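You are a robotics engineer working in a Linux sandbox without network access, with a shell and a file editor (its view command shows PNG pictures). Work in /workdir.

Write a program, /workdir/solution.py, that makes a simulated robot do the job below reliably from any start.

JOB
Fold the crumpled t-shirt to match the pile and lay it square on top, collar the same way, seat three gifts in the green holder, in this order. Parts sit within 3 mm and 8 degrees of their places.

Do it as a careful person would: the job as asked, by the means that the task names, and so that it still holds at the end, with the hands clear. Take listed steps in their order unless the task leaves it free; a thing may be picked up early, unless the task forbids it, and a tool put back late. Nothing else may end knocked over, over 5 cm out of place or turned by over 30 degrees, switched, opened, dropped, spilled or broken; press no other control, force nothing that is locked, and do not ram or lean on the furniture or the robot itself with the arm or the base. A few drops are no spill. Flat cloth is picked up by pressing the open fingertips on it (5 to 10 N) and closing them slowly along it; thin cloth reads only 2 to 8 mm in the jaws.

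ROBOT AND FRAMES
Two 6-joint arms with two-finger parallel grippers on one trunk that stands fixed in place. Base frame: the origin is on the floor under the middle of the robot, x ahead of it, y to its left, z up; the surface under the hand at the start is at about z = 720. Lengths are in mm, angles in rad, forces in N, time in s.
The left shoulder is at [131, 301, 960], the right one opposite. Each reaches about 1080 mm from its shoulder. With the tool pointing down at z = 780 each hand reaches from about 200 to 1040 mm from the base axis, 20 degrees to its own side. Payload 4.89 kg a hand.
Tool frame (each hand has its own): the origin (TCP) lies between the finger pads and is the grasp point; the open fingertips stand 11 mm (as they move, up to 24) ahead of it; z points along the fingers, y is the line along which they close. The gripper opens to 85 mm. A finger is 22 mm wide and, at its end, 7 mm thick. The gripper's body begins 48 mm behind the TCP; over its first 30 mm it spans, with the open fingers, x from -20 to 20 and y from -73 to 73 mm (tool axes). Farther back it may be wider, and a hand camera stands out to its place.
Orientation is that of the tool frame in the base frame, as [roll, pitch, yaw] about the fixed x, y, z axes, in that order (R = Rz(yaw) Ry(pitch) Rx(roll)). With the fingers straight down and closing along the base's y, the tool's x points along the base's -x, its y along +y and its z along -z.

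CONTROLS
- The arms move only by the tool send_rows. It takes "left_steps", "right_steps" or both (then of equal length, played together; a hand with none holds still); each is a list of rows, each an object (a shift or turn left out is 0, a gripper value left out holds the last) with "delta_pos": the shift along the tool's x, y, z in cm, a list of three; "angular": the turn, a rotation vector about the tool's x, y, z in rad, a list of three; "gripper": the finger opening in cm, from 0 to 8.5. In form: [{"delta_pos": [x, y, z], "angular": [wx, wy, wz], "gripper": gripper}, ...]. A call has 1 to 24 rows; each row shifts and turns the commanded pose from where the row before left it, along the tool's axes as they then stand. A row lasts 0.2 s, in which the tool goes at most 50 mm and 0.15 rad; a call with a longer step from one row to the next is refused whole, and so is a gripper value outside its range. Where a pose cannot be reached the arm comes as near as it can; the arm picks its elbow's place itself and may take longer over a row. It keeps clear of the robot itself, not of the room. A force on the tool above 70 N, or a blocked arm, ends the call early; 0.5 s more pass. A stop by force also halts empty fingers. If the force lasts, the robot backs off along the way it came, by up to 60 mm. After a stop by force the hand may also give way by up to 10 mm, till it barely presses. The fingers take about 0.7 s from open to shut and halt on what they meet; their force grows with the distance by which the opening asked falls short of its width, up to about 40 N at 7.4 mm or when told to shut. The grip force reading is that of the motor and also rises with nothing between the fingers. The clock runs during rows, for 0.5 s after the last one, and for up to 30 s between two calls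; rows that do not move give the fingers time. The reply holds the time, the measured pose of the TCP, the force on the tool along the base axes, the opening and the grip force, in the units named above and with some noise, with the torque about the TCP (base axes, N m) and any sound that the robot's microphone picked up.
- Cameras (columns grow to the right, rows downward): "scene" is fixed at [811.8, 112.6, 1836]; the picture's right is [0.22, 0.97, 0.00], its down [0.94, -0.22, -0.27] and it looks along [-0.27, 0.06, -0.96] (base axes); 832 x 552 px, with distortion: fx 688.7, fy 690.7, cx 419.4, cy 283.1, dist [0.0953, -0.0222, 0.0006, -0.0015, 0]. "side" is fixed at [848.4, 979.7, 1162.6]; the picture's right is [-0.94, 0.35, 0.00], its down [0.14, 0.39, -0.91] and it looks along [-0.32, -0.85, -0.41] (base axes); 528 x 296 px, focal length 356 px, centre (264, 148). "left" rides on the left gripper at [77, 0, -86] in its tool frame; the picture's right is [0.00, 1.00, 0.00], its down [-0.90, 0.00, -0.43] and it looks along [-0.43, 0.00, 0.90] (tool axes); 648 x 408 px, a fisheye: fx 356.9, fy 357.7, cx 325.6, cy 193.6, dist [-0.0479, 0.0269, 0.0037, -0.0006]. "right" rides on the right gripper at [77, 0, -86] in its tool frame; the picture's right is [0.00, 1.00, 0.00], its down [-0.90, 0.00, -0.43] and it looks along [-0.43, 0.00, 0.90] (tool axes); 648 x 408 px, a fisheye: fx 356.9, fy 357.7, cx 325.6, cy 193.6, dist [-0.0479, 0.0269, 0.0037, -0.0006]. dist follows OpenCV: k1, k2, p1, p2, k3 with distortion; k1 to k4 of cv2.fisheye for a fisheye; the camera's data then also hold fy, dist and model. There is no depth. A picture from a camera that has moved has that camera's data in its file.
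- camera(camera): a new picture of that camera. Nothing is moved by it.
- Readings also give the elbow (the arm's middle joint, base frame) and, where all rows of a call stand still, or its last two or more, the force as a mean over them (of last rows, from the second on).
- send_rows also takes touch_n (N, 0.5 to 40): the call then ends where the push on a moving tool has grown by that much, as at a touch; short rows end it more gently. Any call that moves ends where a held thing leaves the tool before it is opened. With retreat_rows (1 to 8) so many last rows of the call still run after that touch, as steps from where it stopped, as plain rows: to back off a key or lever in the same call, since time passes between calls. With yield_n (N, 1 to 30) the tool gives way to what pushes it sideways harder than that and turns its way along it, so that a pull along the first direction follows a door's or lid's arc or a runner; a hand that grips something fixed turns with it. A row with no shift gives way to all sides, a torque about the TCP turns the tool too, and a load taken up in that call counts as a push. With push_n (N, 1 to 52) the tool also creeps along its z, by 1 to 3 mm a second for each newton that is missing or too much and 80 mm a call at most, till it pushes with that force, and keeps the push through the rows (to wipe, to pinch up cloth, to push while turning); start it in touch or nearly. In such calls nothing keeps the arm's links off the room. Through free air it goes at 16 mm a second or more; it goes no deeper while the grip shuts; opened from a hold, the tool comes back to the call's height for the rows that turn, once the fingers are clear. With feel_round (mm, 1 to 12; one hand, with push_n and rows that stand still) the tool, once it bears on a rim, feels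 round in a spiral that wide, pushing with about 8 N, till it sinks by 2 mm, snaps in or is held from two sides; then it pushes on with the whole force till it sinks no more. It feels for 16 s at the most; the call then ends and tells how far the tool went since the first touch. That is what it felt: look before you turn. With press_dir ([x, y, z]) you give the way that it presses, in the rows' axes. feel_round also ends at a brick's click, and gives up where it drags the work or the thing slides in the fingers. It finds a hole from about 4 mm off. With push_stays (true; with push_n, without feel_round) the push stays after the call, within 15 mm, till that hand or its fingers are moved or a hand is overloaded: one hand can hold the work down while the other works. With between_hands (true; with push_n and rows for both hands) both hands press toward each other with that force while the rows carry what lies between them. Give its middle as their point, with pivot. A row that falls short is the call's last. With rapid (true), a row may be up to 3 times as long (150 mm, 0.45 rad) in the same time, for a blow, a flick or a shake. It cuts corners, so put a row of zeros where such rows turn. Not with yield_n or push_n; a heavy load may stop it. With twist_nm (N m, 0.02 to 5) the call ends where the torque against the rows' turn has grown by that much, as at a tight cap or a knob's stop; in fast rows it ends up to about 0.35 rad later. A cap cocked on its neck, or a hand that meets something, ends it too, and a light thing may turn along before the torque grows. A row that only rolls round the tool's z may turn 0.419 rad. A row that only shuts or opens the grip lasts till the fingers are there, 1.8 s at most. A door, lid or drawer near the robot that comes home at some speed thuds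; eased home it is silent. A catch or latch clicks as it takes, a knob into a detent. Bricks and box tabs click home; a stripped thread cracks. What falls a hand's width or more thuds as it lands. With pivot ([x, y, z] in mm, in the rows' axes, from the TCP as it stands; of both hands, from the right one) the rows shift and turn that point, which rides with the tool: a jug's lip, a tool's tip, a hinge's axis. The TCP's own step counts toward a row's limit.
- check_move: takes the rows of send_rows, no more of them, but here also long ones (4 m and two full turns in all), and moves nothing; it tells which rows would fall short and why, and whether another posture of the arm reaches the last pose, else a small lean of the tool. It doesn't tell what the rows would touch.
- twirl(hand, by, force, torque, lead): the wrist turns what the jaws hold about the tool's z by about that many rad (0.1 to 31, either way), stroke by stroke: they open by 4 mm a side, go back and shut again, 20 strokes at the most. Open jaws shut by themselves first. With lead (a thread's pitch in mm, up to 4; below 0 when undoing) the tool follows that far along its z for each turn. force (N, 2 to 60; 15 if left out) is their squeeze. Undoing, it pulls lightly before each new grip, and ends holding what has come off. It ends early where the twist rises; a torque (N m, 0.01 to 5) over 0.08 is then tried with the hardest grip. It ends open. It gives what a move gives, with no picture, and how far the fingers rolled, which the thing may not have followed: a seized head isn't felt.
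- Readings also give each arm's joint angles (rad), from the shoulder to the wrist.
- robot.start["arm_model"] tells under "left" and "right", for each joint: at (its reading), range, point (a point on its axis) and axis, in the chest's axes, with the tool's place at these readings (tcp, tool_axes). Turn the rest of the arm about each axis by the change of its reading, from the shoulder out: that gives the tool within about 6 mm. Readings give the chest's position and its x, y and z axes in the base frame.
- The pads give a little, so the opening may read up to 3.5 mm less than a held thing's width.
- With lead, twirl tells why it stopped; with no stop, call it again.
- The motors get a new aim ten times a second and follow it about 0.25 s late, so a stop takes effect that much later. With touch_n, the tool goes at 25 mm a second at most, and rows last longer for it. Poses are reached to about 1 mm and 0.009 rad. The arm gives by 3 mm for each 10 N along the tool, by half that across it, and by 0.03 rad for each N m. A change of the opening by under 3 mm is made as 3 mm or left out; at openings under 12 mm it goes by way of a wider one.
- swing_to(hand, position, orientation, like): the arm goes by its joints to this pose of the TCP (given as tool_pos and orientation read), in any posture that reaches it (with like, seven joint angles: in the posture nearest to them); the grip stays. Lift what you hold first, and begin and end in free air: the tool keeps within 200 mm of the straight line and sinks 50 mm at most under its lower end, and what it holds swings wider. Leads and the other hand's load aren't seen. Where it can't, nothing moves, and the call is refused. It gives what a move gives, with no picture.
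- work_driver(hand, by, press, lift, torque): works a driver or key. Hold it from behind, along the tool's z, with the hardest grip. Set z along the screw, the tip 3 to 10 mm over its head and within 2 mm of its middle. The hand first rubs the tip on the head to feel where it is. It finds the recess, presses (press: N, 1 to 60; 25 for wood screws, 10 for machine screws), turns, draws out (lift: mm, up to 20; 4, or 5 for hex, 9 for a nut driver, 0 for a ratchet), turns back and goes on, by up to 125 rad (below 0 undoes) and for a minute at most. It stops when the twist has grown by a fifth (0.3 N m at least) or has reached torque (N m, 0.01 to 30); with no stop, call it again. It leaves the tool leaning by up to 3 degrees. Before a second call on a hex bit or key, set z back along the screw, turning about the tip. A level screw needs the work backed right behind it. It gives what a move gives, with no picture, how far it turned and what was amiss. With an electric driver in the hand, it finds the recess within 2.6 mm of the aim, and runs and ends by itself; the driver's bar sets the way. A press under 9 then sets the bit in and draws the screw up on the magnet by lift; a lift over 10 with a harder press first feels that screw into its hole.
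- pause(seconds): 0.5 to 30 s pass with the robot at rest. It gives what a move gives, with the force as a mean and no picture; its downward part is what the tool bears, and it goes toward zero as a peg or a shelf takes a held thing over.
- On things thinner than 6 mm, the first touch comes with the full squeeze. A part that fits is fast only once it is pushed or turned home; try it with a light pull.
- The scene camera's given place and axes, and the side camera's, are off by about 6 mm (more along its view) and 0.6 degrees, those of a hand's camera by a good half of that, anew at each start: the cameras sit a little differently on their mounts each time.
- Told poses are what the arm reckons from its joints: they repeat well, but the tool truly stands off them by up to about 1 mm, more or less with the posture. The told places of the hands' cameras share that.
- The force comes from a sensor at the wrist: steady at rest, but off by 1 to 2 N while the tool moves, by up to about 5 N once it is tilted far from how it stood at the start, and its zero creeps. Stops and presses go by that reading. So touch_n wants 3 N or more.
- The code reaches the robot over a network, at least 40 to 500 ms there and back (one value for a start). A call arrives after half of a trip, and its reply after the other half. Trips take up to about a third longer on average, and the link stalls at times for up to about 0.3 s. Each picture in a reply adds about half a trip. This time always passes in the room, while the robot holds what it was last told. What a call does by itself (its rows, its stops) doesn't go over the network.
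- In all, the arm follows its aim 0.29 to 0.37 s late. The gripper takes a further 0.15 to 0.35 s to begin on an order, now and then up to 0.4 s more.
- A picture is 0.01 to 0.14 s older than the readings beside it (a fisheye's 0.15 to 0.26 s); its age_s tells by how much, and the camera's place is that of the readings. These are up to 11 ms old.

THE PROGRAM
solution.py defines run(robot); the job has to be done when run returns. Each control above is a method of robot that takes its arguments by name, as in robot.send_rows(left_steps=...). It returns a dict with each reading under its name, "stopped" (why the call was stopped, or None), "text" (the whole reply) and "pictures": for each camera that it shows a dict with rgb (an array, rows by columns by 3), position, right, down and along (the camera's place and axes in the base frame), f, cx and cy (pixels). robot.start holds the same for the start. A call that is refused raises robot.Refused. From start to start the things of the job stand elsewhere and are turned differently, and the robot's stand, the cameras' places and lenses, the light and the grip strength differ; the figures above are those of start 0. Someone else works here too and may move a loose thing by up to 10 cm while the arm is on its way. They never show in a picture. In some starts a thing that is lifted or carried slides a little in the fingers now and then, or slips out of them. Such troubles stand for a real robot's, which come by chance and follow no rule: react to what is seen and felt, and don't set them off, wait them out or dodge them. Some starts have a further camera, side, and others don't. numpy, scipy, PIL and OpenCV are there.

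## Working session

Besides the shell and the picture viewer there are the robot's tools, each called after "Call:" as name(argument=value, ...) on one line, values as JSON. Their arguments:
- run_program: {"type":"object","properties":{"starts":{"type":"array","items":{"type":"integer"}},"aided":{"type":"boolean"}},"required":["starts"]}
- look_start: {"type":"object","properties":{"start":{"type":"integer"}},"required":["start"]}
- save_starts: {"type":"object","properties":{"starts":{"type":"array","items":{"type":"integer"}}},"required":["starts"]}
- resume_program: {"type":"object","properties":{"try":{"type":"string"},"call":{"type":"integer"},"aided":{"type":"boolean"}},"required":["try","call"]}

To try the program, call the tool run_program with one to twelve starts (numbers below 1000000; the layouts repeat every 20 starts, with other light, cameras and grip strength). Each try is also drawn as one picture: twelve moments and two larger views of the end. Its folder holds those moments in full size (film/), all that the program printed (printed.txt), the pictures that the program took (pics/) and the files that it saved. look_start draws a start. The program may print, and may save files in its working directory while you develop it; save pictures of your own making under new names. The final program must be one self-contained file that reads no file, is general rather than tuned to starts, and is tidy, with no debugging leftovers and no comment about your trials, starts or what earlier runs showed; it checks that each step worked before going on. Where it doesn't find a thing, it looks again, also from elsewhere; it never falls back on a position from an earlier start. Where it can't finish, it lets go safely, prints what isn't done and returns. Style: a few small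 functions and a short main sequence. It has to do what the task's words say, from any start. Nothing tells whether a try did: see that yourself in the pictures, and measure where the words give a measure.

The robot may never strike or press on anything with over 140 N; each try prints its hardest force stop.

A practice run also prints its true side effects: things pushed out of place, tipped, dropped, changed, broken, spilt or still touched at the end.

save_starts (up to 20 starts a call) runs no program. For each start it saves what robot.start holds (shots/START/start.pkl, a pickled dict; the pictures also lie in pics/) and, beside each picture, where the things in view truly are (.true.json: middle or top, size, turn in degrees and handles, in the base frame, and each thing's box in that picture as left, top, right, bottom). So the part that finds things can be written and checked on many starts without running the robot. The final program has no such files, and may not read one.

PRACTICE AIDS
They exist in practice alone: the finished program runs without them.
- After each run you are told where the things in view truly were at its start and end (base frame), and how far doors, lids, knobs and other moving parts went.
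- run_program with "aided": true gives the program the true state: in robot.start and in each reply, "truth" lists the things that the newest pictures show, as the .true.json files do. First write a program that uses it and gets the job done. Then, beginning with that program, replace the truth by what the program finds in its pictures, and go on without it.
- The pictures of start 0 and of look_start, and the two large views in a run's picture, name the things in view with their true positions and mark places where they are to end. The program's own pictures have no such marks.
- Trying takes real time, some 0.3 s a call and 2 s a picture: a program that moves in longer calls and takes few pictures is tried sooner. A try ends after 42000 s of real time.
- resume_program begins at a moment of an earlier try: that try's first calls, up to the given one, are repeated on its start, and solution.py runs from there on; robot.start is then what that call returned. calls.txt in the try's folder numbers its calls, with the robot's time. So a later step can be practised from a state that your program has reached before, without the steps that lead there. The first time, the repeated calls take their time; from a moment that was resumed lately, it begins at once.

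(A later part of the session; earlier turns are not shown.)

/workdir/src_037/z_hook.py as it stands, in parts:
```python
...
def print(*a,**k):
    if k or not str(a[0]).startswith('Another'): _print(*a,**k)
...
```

View /workdir/runs/037_start6008/film.png

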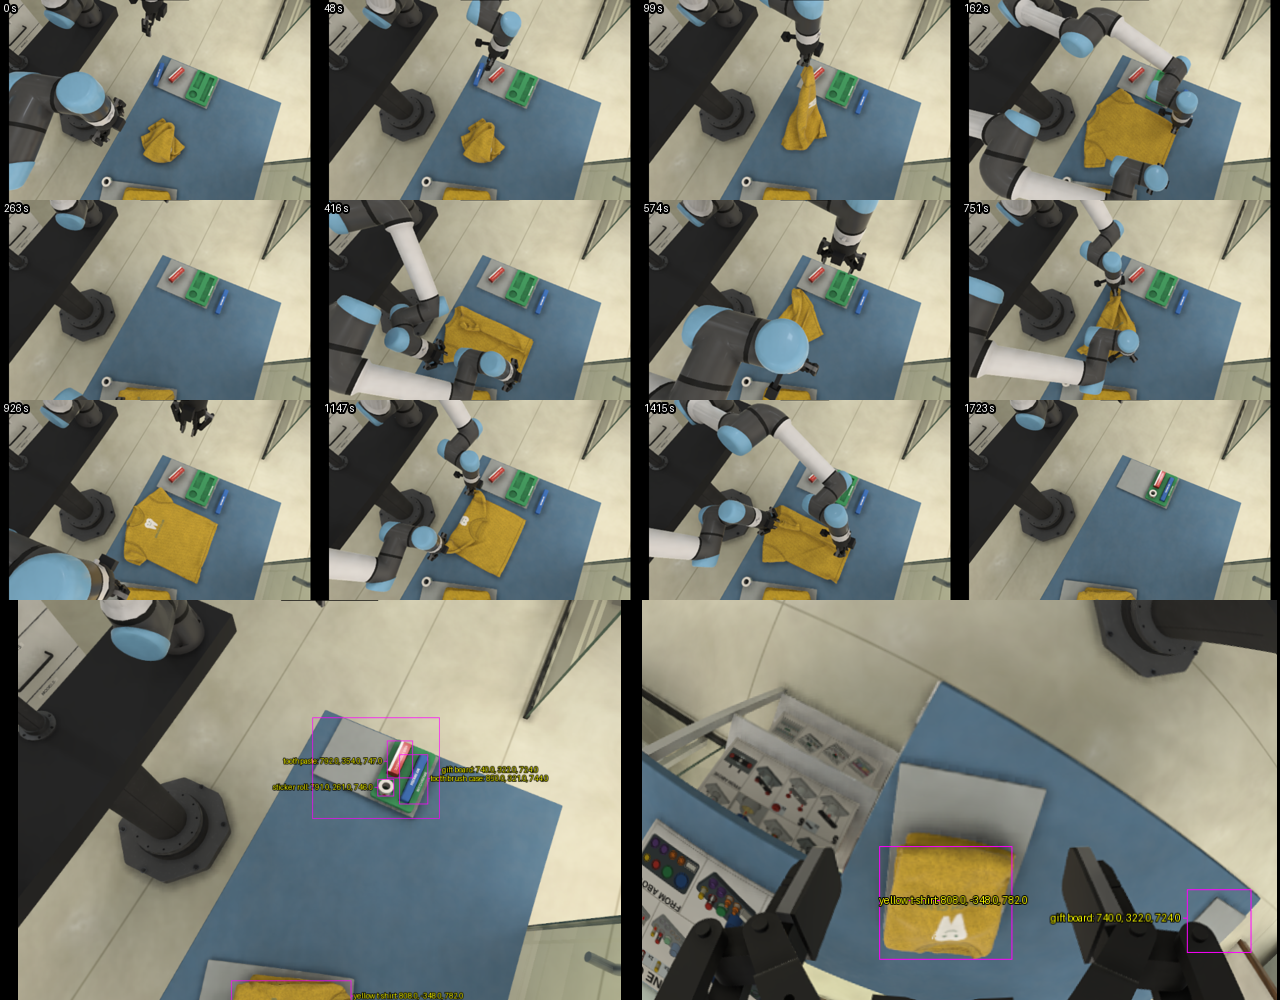

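Call:
run_program(starts=[6004,6005,6007,6010,6011,6014,6015,6016])

```text
start 6004: the program ran to its end; ended at 389 s after 209 calls; force stops 0; side effects: none; picture: runs/038_start6004/film.png
truly, at the start (base frame, mm): yellow t-shirt middle [757.0, 5.0, 742.0], its own corners (two of the hem, then the upper outer ends) [[706.0, -18.0, 723.0], [761.0, 11.0, 722.0], [790.0, -56.0, 721.0], [713.0, 121.0, 721.0]], the middle of its top edge [803.0, 41.0, 722.0], 22% lying open; toothbrush case middle [595.0, 351.0, 739.0], turned -89.0 degrees; toothpaste middle [684.0, 381.0, 742.0], turned 78.0 degrees; sticker roll middle [569.0, -279.0, 739.0], turned 18.0 degrees; folded yellow t-shirt middle [806.0, -322.0, 759.0], turned -80.0 degrees; gift board middle [740.0, 372.0, 724.0], turned -90.0 degrees; t-shirt board middle [758.0, -326.0, 724.0], turned -81.0 degrees; folded yellow t-shirt middle [805.0, -312.0, 738.0], turned -83.0 degrees; gift holder middle [820.0, 372.0, 735.0], turned -90.0 degrees
truly, at the end (base frame, mm): yellow t-shirt middle [794.0, -323.0, 784.0], its own corners (two of the hem, then the upper outer ends) [[858.0, -287.0, 779.0], [867.0, -334.0, 777.0], [859.0, -390.0, 771.0], [855.0, -266.0, 776.0]], the middle of its top edge [911.0, -295.0, 772.0], 28% lying open; toothbrush case middle [850.0, 372.0, 744.0], turned -90.0 degrees; toothpaste middle [792.0, 404.0, 747.0], turned 90.0 degrees; sticker roll middle [792.0, 311.0, 746.0], turned -76.0 degrees; gift board middle [740.0, 372.0, 724.0], turned -90.0 degrees; t-shirt board middle [758.0, -326.0, 724.0], turned -81.0 degrees; folded yellow t-shirt middle [806.0, -322.0, 759.0], turned -80.0 degrees
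truly, parts that move: sliding glass door slides from 0 (shut) to 1150 (open) mm: 1150 at the start, 1150 to 1150 on the way, 1150 at the end

start 6005: the program ran to its end; ended at 427 s after 232 calls; force stops 0; side effects: none; picture: runs/038_start6005/film.png
truly, at the start (base frame, mm): yellow t-shirt middle [657.0, 105.0, 742.0], its own corners (two of the hem, then the upper outer ends) [[606.0, 82.0, 723.0], [661.0, 111.0, 722.0], [690.0, 44.0, 721.0], [613.0, 221.0, 721.0]], the middle of its top edge [703.0, 141.0, 722.0], 22% lying open; toothbrush case middle [476.0, 464.0, 737.0], turned -117.0 degrees; toothpaste middle [595.0, 472.0, 742.0], turned -90.0 degrees; sticker roll middle [602.0, -194.0, 741.0], turned 124.0 degrees; gift board middle [640.0, 472.0, 724.0], turned -90.0 degrees; gift holder middle [720.0, 472.0, 735.0], turned -90.0 degrees
truly, at the end (base frame, mm): yellow t-shirt middle [793.0, -227.0, 785.0], its own corners (two of the hem, then the upper outer ends) [[877.0, -208.0, 777.0], [859.0, -289.0, 782.0], [833.0, -307.0, 788.0], [860.0, -158.0, 788.0]], the middle of its top edge [893.0, -237.0, 771.0], 25% lying open; toothbrush case middle [749.0, 471.0, 744.0], turned -90.0 degrees; toothpaste middle [691.0, 505.0, 747.0], turned -90.0 degrees; sticker roll middle [691.0, 412.0, 746.0], turned 44.0 degrees; gift board middle [640.0, 472.0, 724.0], turned -90.0 degrees; gift holder middle [720.0, 471.0, 735.0], turned -90.0 degrees
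truly, parts that move: sliding glass door slides from 0 (shut) to 1150 (open) mm: 1150 at the start, 1150 to 1150 on the way, 1150 at the end
Another try at the sticker roll: a motion was stopped: stopped in row 5 (left hand): the held thing left the tool; the commanded pose is now the measured one

start 6007: the program ran to its end; ended at 441 s after 223 calls; force stops 0; side effects: none; picture: runs/038_start6007/film.png
truly, at the start (base frame, mm): yellow t-shirt middle [757.0, -45.0, 742.0], its own corners (two of the hem, then the upper outer ends) [[706.0, -68.0, 723.0], [761.0, -39.0, 722.0], [790.0, -106.0, 721.0], [713.0, 71.0, 721.0]], the middle of its top edge [802.0, -9.0, 722.0], 22% lying open; toothbrush case middle [603.0, 328.0, 739.0], turned 108.0 degrees; toothpaste middle [695.0, 322.0, 742.0], turned -90.0 degrees; sticker roll middle [635.0, -287.0, 741.0], turned -2.0 degrees; gift board middle [740.0, 322.0, 724.0], turned -90.0 degrees; gift holder middle [820.0, 322.0, 735.0], turned -90.0 degrees; folded yellow t-shirt middle [854.0, -357.0, 759.0], turned -80.0 degrees; t-shirt board middle [806.0, -361.0, 724.0], turned -81.0 degrees; folded yellow t-shirt middle [854.0, -347.0, 738.0], turned -83.0 degrees
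truly, at the end (base frame, mm): yellow t-shirt middle [842.0, -361.0, 784.0], its own corners (two of the hem, then the upper outer ends) [[897.0, -324.0, 777.0], [914.0, -368.0, 774.0], [899.0, -418.0, 780.0], [895.0, -305.0, 785.0]], the middle of its top edge [966.0, -352.0, 774.0], 28% lying open; toothbrush case middle [850.0, 321.0, 744.0], turned 90.0 degrees; toothpaste middle [792.0, 355.0, 747.0], turned -90.0 degrees; sticker roll middle [792.0, 262.0, 746.0], turned -6.0 degrees; gift board middle [740.0, 322.0, 724.0], turned -90.0 degrees
truly, parts that move: sliding glass door slides from 0 (shut) to 1150 (open) mm: 1150 at the start, 1150 to 1150 on the way, 1150 at the end

start 6010: the program ran to its end; ended at 449 s after 225 calls; force stops 0; side effects: none; picture: runs/038_start6010/film.png
truly, at the start (base frame, mm): yellow t-shirt middle [707.0, 106.0, 742.0], its own corners (two of the hem, then the upper outer ends) [[656.0, 83.0, 723.0], [711.0, 112.0, 722.0], [740.0, 44.0, 721.0], [663.0, 221.0, 721.0]], the middle of its top edge [752.0, 141.0, 722.0], 22% lying open; toothbrush case middle [580.0, 472.0, 739.0], turned -90.0 degrees; toothpaste middle [645.0, 472.0, 742.0], turned -90.0 degrees; sticker roll middle [550.0, -320.0, 739.0], turned 128.0 degrees; t-shirt board middle [731.0, -240.0, 724.0], turned -92.0 degrees; folded yellow t-shirt middle [779.0, -245.0, 759.0], turned -91.0 degrees; gift board middle [690.0, 472.0, 724.0], turned -90.0 degrees; folded yellow t-shirt middle [777.0, -243.0, 738.0], turned -94.0 degrees
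truly, at the end (base frame, mm): yellow t-shirt middle [768.0, -246.0, 783.0], its own corners (two of the hem, then the upper outer ends) [[816.0, -231.0, 778.0], [828.0, -268.0, 773.0], [833.0, -269.0, 773.0], [834.0, -202.0, 770.0]], the middle of its top edge [893.0, -249.0, 770.0], 29% lying open; toothbrush case middle [800.0, 472.0, 744.0], turned -90.0 degrees; toothpaste middle [742.0, 505.0, 747.0], turned -90.0 degrees; sticker roll middle [743.0, 412.0, 746.0], turned 128.0 degrees; gift board middle [690.0, 472.0, 724.0], turned -90.0 degrees; gift holder middle [770.0, 472.0, 735.0], turned -90.0 degrees
truly, parts that move: sliding glass door slides from 0 (shut) to 1150 (open) mm: 1150 at the start, 1150 to 1150 on the way, 1150 at the end

start 6011: the program ran to its end; ended at 632 s after 289 calls; force stops 0; side effects: none; picture: runs/038_start6011/film.png
truly, at the start (base frame, mm): yellow t-shirt middle [757.0, -95.0, 742.0], its own corners (two of the hem, then the upper outer ends) [[706.0, -118.0, 723.0], [761.0, -89.0, 722.0], [789.0, -156.0, 721.0], [713.0, 21.0, 721.0]], the middle of its top edge [802.0, -59.0, 722.0], 22% lying open; toothbrush case middle [562.0, 295.0, 732.0], turned -93.0 degrees; toothpaste middle [695.0, 272.0, 742.0], turned -90.0 degrees; sticker roll middle [553.0, -352.0, 737.0], turned 41.0 degrees; gift board middle [740.0, 272.0, 724.0], turned -90.0 degrees; gift holder middle [820.0, 272.0, 735.0], turned -90.0 degrees
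truly, at the end (base frame, mm): yellow t-shirt middle [774.0, -433.0, 783.0], its own corners (two of the hem, then the upper outer ends) [[846.0, -388.0, 774.0], [846.0, -440.0, 777.0], [817.0, -491.0, 780.0], [847.0, -385.0, 776.0]], the middle of its top edge [891.0, -441.0, 771.0], 27% lying open; toothbrush case middle [850.0, 271.0, 744.0], turned -90.0 degrees; toothpaste middle [791.0, 305.0, 747.0], turned -90.0 degrees; sticker roll middle [791.0, 211.0, 746.0], turned 45.0 degrees; folded yellow t-shirt middle [788.0, -445.0, 759.0], turned -89.0 degrees; t-shirt board middle [740.0, -442.0, 724.0], turned -90.0 degrees; folded yellow t-shirt middle [786.0, -442.0, 738.0], turned -91.0 degrees
truly, parts that move: sliding glass door slides from 0 (shut) to 1150 (open) mm: 1150 at the start, 1150 to 1150 on the way, 1150 at the end
Another try at the sticker roll: the sticker roll was not gripped

start 6014: the program ran to its end; ended at 433 s after 209 calls; force stops 0; side effects: none; picture: runs/038_start6014/film.png
truly, at the start (base frame, mm): yellow t-shirt middle [707.0, 105.0, 742.0], its own corners (two of the hem, then the upper outer ends) [[656.0, 82.0, 723.0], [711.0, 111.0, 722.0], [740.0, 44.0, 721.0], [663.0, 221.0, 721.0]], the middle of its top edge [753.0, 141.0, 722.0], 22% lying open; toothbrush case middle [541.0, 488.0, 739.0], turned 134.0 degrees; toothpaste middle [645.0, 472.0, 742.0], turned -90.0 degrees; sticker roll middle [596.0, -223.0, 741.0], turned 21.0 degrees; gift board middle [690.0, 472.0, 724.0], turned -90.0 degrees; gift holder middle [770.0, 472.0, 735.0], turned -90.0 degrees; t-shirt board middle [759.0, -152.0, 724.0], turned -92.0 degrees; folded yellow t-shirt middle [806.0, -157.0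, 759.0], turned -91.0 degrees; folded yellow t-shirt middle [805.0, -155.0, 738.0], turned -94.0 degrees
truly, at the end (base frame, mm): yellow t-shirt middle [791.0, -155.0, 783.0], its own corners (two of the hem, then the upper outer ends) [[858.0, -150.0, 776.0], [866.0, -163.0, 776.0], [836.0, -231.0, 779.0], [863.0, -99.0, 778.0]], the middle of its top edge [910.0, -170.0, 771.0], 26% lying open; toothbrush case middle [799.0, 471.0, 744.0], turned 90.0 degrees; toothpaste middle [742.0, 505.0, 747.0], turned -89.0 degrees; sticker roll middle [741.0, 411.0, 746.0], turned -71.0 degrees; gift board middle [690.0, 472.0, 724.0], turned -90.0 degrees; gift holder middle [770.0, 472.0, 735.0], turned -90.0 degrees
truly, parts that move: sliding glass door slides from 0 (shut) to 1150 (open) mm: 1150 at the start, 1150 to 1150 on the way, 1150 at the end

start 6015: the program ran to its end; ended at 527 s after 296 calls; force stops 0; side effects: none; picture: runs/038_start6015/film.png
truly, at the start (base frame, mm): yellow t-shirt middle [757.0, 5.0, 742.0], its own corners (two of the hem, then the upper outer ends) [[706.0, -18.0, 723.0], [761.0, 11.0, 722.0], [790.0, -56.0, 721.0], [713.0, 121.0, 721.0]], the middle of its top edge [803.0, 41.0, 722.0], 22% lying open; toothbrush case middle [602.0, 399.0, 739.0], turned -139.0 degrees; toothpaste middle [695.0, 372.0, 742.0], turned -90.0 degrees; sticker roll middle [608.0, -427.0, 741.0], turned -153.0 degrees; gift board middle [740.0, 372.0, 724.0], turned -90.0 degrees; gift holder middle [820.0, 372.0, 735.0], turned -90.0 degrees
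truly, at the end (base frame, mm): yellow t-shirt middle [791.0, -322.0, 784.0], its own corners (two of the hem, then the upper outer ends) [[854.0, -302.0, 774.0], [864.0, -349.0, 777.0], [865.0, -386.0, 773.0], [847.0, -250.0, 776.0]], the middle of its top edge [916.0, -312.0, 771.0], 28% lying open; toothbrush case middle [849.0, 372.0, 744.0], turned 90.0 degrees; toothpaste middle [791.0, 404.0, 747.0], turned -90.0 degrees; sticker roll middle [791.0, 312.0, 746.0], turned 173.0 degrees; gift board middle [740.0, 372.0, 724.0], turned -90.0 degrees; t-shirt board middle [755.0, -320.0, 724.0], turned -83.0 degrees; folded yellow t-shirt middle [803.0, -317.0, 759.0], turned -82.0 degrees
truly, parts that move: sliding glass door slides from 0 (shut) to 1150 (open) mm: 1150 at the start, 1150 to 1150 on the way, 1150 at the end
Another try at the toothbrush case: a motion was stopped: stopped in row 7 (left hand): the held thing left the tool; the commanded pose is now the measured one
Another try at the toothpaste: a motion was stopped: stopped in row 5 (left hand): the held thing left the tool; the commanded pose is now the measured one
Another try at the sticker roll: a motion was stopped: stopped in row 14 (right hand): the held thing left the tool; the commanded pose is now the measured one

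start 6016: the program ran to its end; ended at 664 s after 321 calls; force stops 0; side effects: none; picture: runs/038_start6016/film.png
truly, at the start (base frame, mm): yellow t-shirt middle [657.0, -94.0, 742.0], its own corners (two of the hem, then the upper outer ends) [[606.0, -117.0, 723.0], [661.0, -88.0, 722.0], [690.0, -156.0, 721.0], [613.0, 21.0, 721.0]], the middle of its top edge [702.0, -59.0, 722.0], 22% lying open; toothbrush case middle [514.0, 253.0, 739.0], turned 89.0 degrees; toothpaste middle [596.0, 303.0, 742.0], turned 116.0 degrees; sticker roll middle [502.0, -349.0, 741.0], turned 119.0 degrees; gift board middle [640.0, 272.0, 724.0], turned -90.0 degrees; gift holder middle [720.0, 272.0, 735.0], turned -90.0 degrees
truly, at the end (base frame, mm): yellow t-shirt middle [704.0, -448.0, 784.0], its own corners (two of the hem, then the upper outer ends) [[767.0, -437.0, 777.0], [763.0, -479.0, 778.0], [773.0, -514.0, 771.0], [767.0, -392.0, 774.0]], the middle of its top edge [821.0, -443.0, 771.0], 28% lying open; toothbrush case middle [749.0, 271.0, 744.0], turned 90.0 degrees; toothpaste middle [691.0, 304.0, 747.0], turned 90.0 degrees; sticker roll middle [691.0, 212.0, 746.0], turned 29.0 degrees; t-shirt board middle [665.0, -442.0, 724.0], turned -89.0 degrees; folded yellow t-shirt middle [713.0, -445.0, 759.0], turned -88.0 degrees; folded yellow t-shirt middle [712.0, -440.0, 738.0], turned -90.0 degrees
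truly, parts that move: sliding glass door slides from 0 (shut) to 1150 (open) mm: 1150 at the start, 1150 to 1150 on the way, 1150 at the end
Another try at the shirt: it does not lie neatly on the pile
```

```bash
cd /workdir; python dev/tops3.py 038; python - <<'E'
import numpy as np
D={6004:((740,372),(850,372),(792,404),(792,311)),
6005:((640,472),(749,471),(691,505),(691,412)),
6007:((740,322),(850,321),(792,355),(792,262)),
6010:((690,472),(800,472),(742,505),(743,412)),
6011:((740,272),(850,271),(791,305),(791,211)),
6014:((690,472),(799,471),(742,505),(741,411)),
6015:((740,372),(849,372),(791,404),(791,312)),
6016:((640,272),(749,271),(691,304),(691,212))}
O=np.array(((110,0),(52,33),(52,-60)))
for k,(b,*g) in D.items(): print(k,np.linalg.norm(np.array(g)-b-O,axis=1).round(1))
E
grep -l "left the tool" runs/03[78]_*/printed.txt | wc -l; grep -l "not gripped" runs/03[78]_*/printed.txt | wc -l; grep -l "try at the shirt" runs/03[78]_*/printed.txt | wc -l; grep -l "Not done" runs/03[78]_*/printed.txt | wc -l; cmp solution.py runs/038_start6016/solution.py && cmp solution.py runs/037_start6013/solution.py && echo same; grep -n '#' solution.py
```

```text
6004 final pile 220x182 over 9.0 | beyond pile (229x189): far 3 near 5 left 2 right -3 | logo 18 5
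6005 final pile 220x180 over 6.7 | beyond pile (229x189): far -2 near -2 left -5 right 2 | logo 13 -10
6007 final pile 219x180 over 11.4 | beyond pile (229x189): far 4 near 6 left -3 right 0 | logo 21 -14
6010 final pile 219x180 over 13.0 | beyond pile (229x189): far 8 near 7 left -8 right 4 | logo 28 -6
6011 final pile 219x180 over 17.7 | beyond pile (229x189): far -1 near 4 left 13 right -8 | logo 14 -1
6014 final pile 215x181 over 9.1 | beyond pile (229x189): far 0 near 2 left -5 right -5 | logo 16 -1
6015 final pile 217x180 over 12.6 | beyond pile (229x189): far 2 near 2 left -9 right 8 | logo 25 -9
6016 rejected pile 221x182 over 15.3 | beyond pile (229x189): far -4 near 6 left 12 right 3 | logo 6 17
6016 final pile 220x182 over 12.9 | beyond pile (229x189): far 4 near 3 left -0 right 9 | logo 22 4
6004 [0. 1. 1.]
6005 [1.4 1.  1. ]
6007 [1. 0. 0.]
6010 [0. 0. 1.]
6011 [1.  1.  1.4]
6014 [1.4 0.  1.4]
6015 [1.  1.4 1. ]
6016 [1.4 1.4 1. ]
7
7
5
0
same
14:FINGER = 24.0       # the shut fingertips stand this far ahead of the TCP
15:REACH = 803.0       # the longest span asked of upper arm and forearm
22:# ---------------------------------------------------------------- geometry
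86:# ---------------------------------------------------------------- the robot
172:# ---------------------------------------------------------------- pictures
196:    # Whatever the camera's colour cast, the table is the bluest large thing in view.
306:# ---------------------------------------------------------------- the things on the table
309:PILE = (229, 189, TABLE + 50)       # length, width, top
311:# Per gift: its size, and its pocket's place along the holder and toward the holder's lettering.
423:        # Its top is red but for a white stripe along one side.
510:# ---------------------------------------------------------------- the gifts
512:BITE = 9                    # the fingertips hold a gift this far above its bottom
513:POCKET = HOLDER[2] - 9      # the height of the pockets' floors
514:EASY = 885                  # this far from its base an arm works with the fingers straight down
570:    # Where a finger lands on a neighbour, a long gift is tried near its ends and a round one from other sides.
579:    # The toothpaste's carton takes only a light grip. Its sides are printed like its top, but are narrower.
708:# ---------------------------------------------------------------- seeing and handling cloth
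771:        # The hand follows the outer finger, so that the inner one stays where it presses.
817:# ---------------------------------------------------------------- opening the shirt out
825:    # A small, slanting bite takes the tip alone and not what lies next to it.
871:    # The hem is drawn a little toward the robot's middle, where both hands reach it well.
910:# ---------------------------------------------------------------- folding and stacking
912:CREASE = 91         # the side folds lie this far from the shirt's middle at the shoulders,
913:HEM_CREASE = 72     # and this far at the hem
934:    # The leaning fingers touch with their near corner, which has to lie inside the slanting shoulder.
971:    # The packet turns a little less than the hands do, so they turn a little more than the pile lies turned.
1057:# ---------------------------------------------------------------- the job
```

View /workdir/runs/038_start6005/film.png

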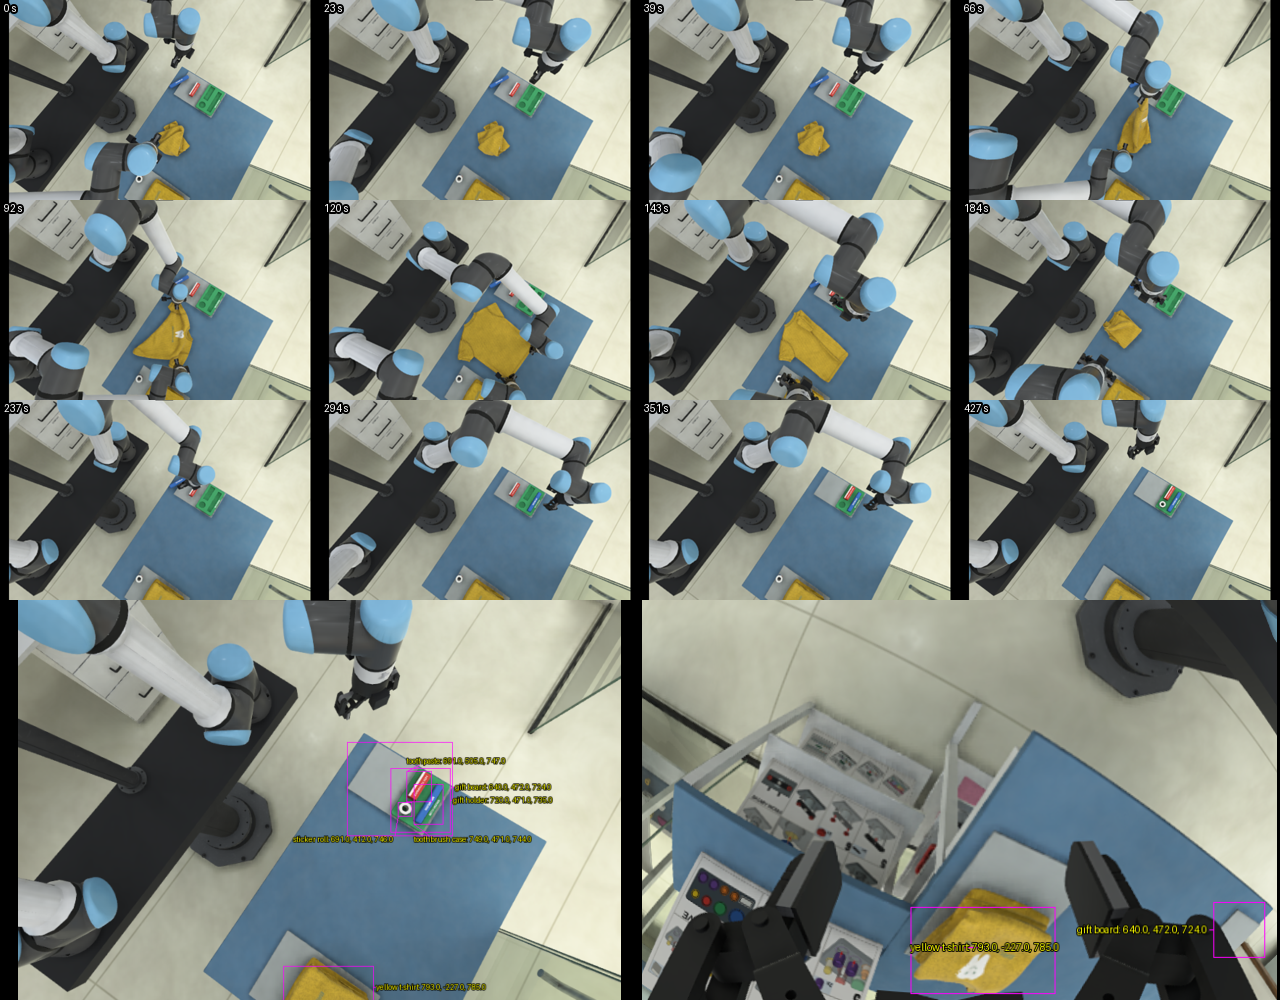

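View /workdir/view/a.png

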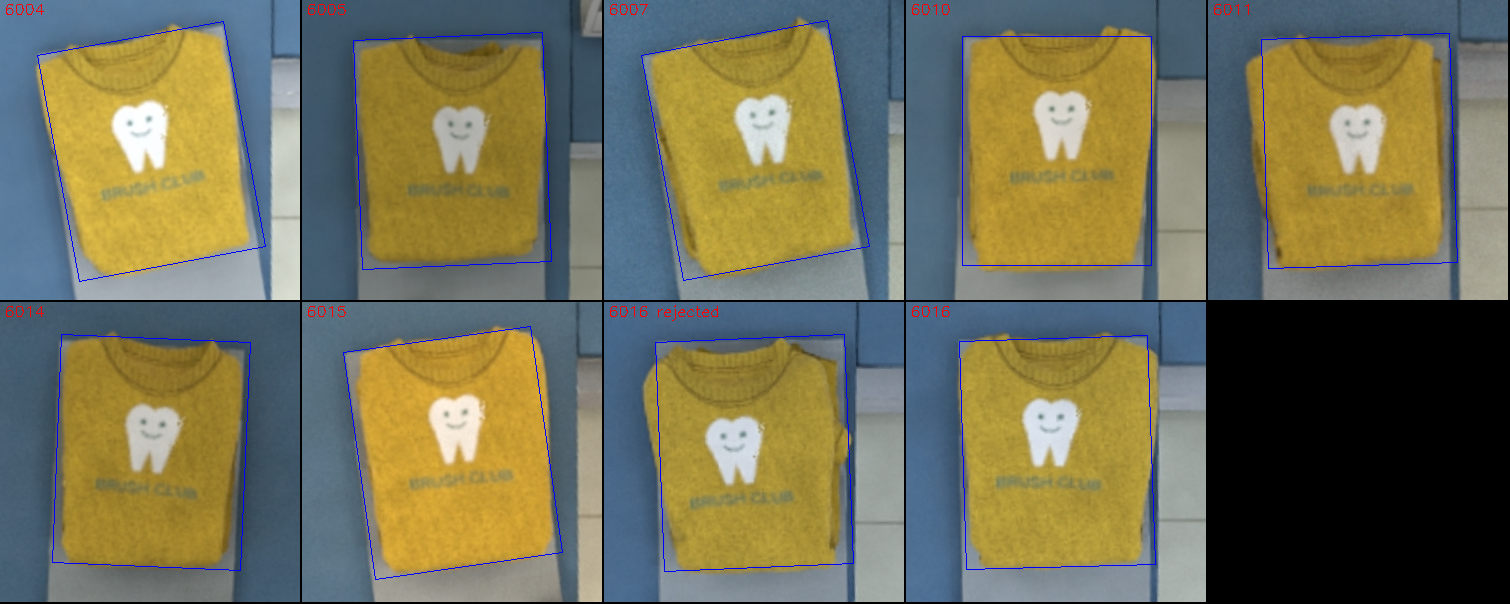

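```bash
cd /workdir; python - <<'E'
import cv2,glob,numpy as np
ims=[]
for r in sorted(glob.glob('runs/03[78]_start*'),key=lambda s:s[-4:]):
    im=cv2.imread(r+'/film.png')[600:,640:]
    hsv=cv2.cvtColor(im,cv2.COLOR_BGR2HSV); m=cv2.morphologyEx(np.uint8((hsv[...,0]>15)&(hsv[...,0]<35)&(hsv[...,1]>140)),cv2.MORPH_OPEN,np.ones((7,7)))
    y,x=np.nonzero(m); 
    if not len(x): continue
    c=cv2.getRectSubPix(im,(200,170),(float(x.mean()),float(y.mean())))
    c=cv2.resize(c,(320,272),interpolation=cv2.INTER_CUBIC); cv2.putText(c,r[-4:],(4,16),0,.55,(0,0,255),2); ims.append(c)
while len(ims)%5: ims.append(ims[0]*0)
cv2.imwrite('view/b.png',np.vstack([np.hstack(ims[i:i+5]) for i in range(0,len(ims),5)]))
E
```

```text
(no output)
```

View /workdir/view/b.png

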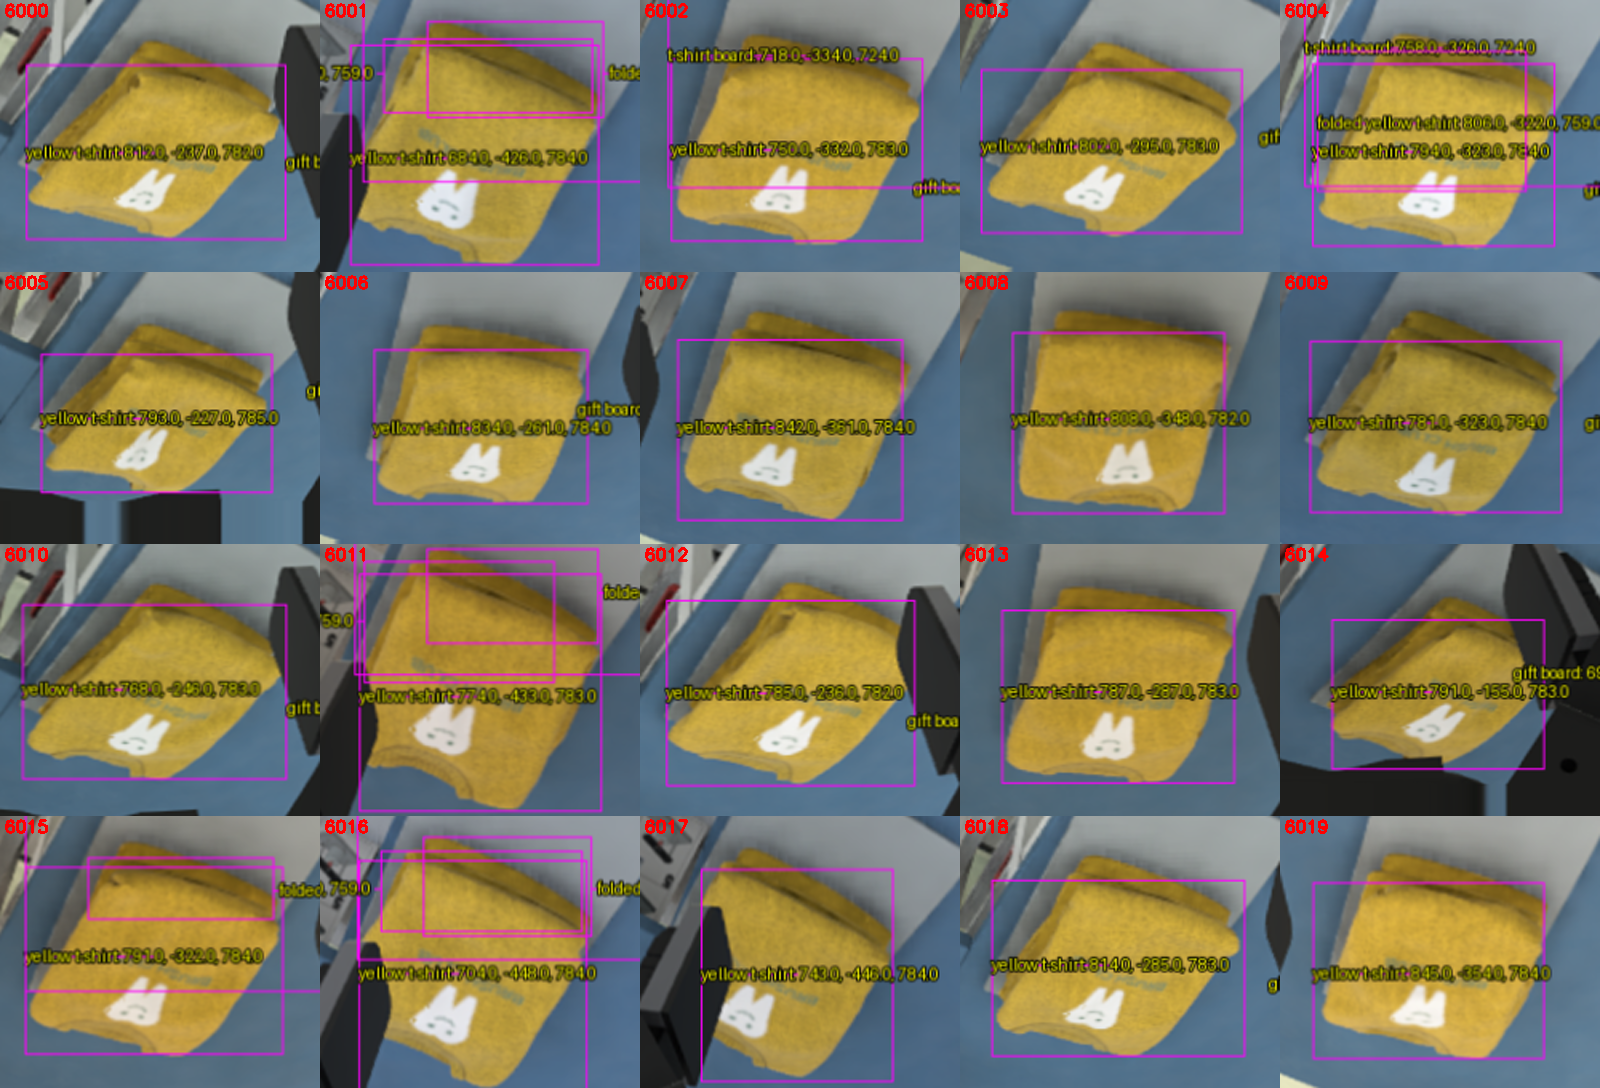

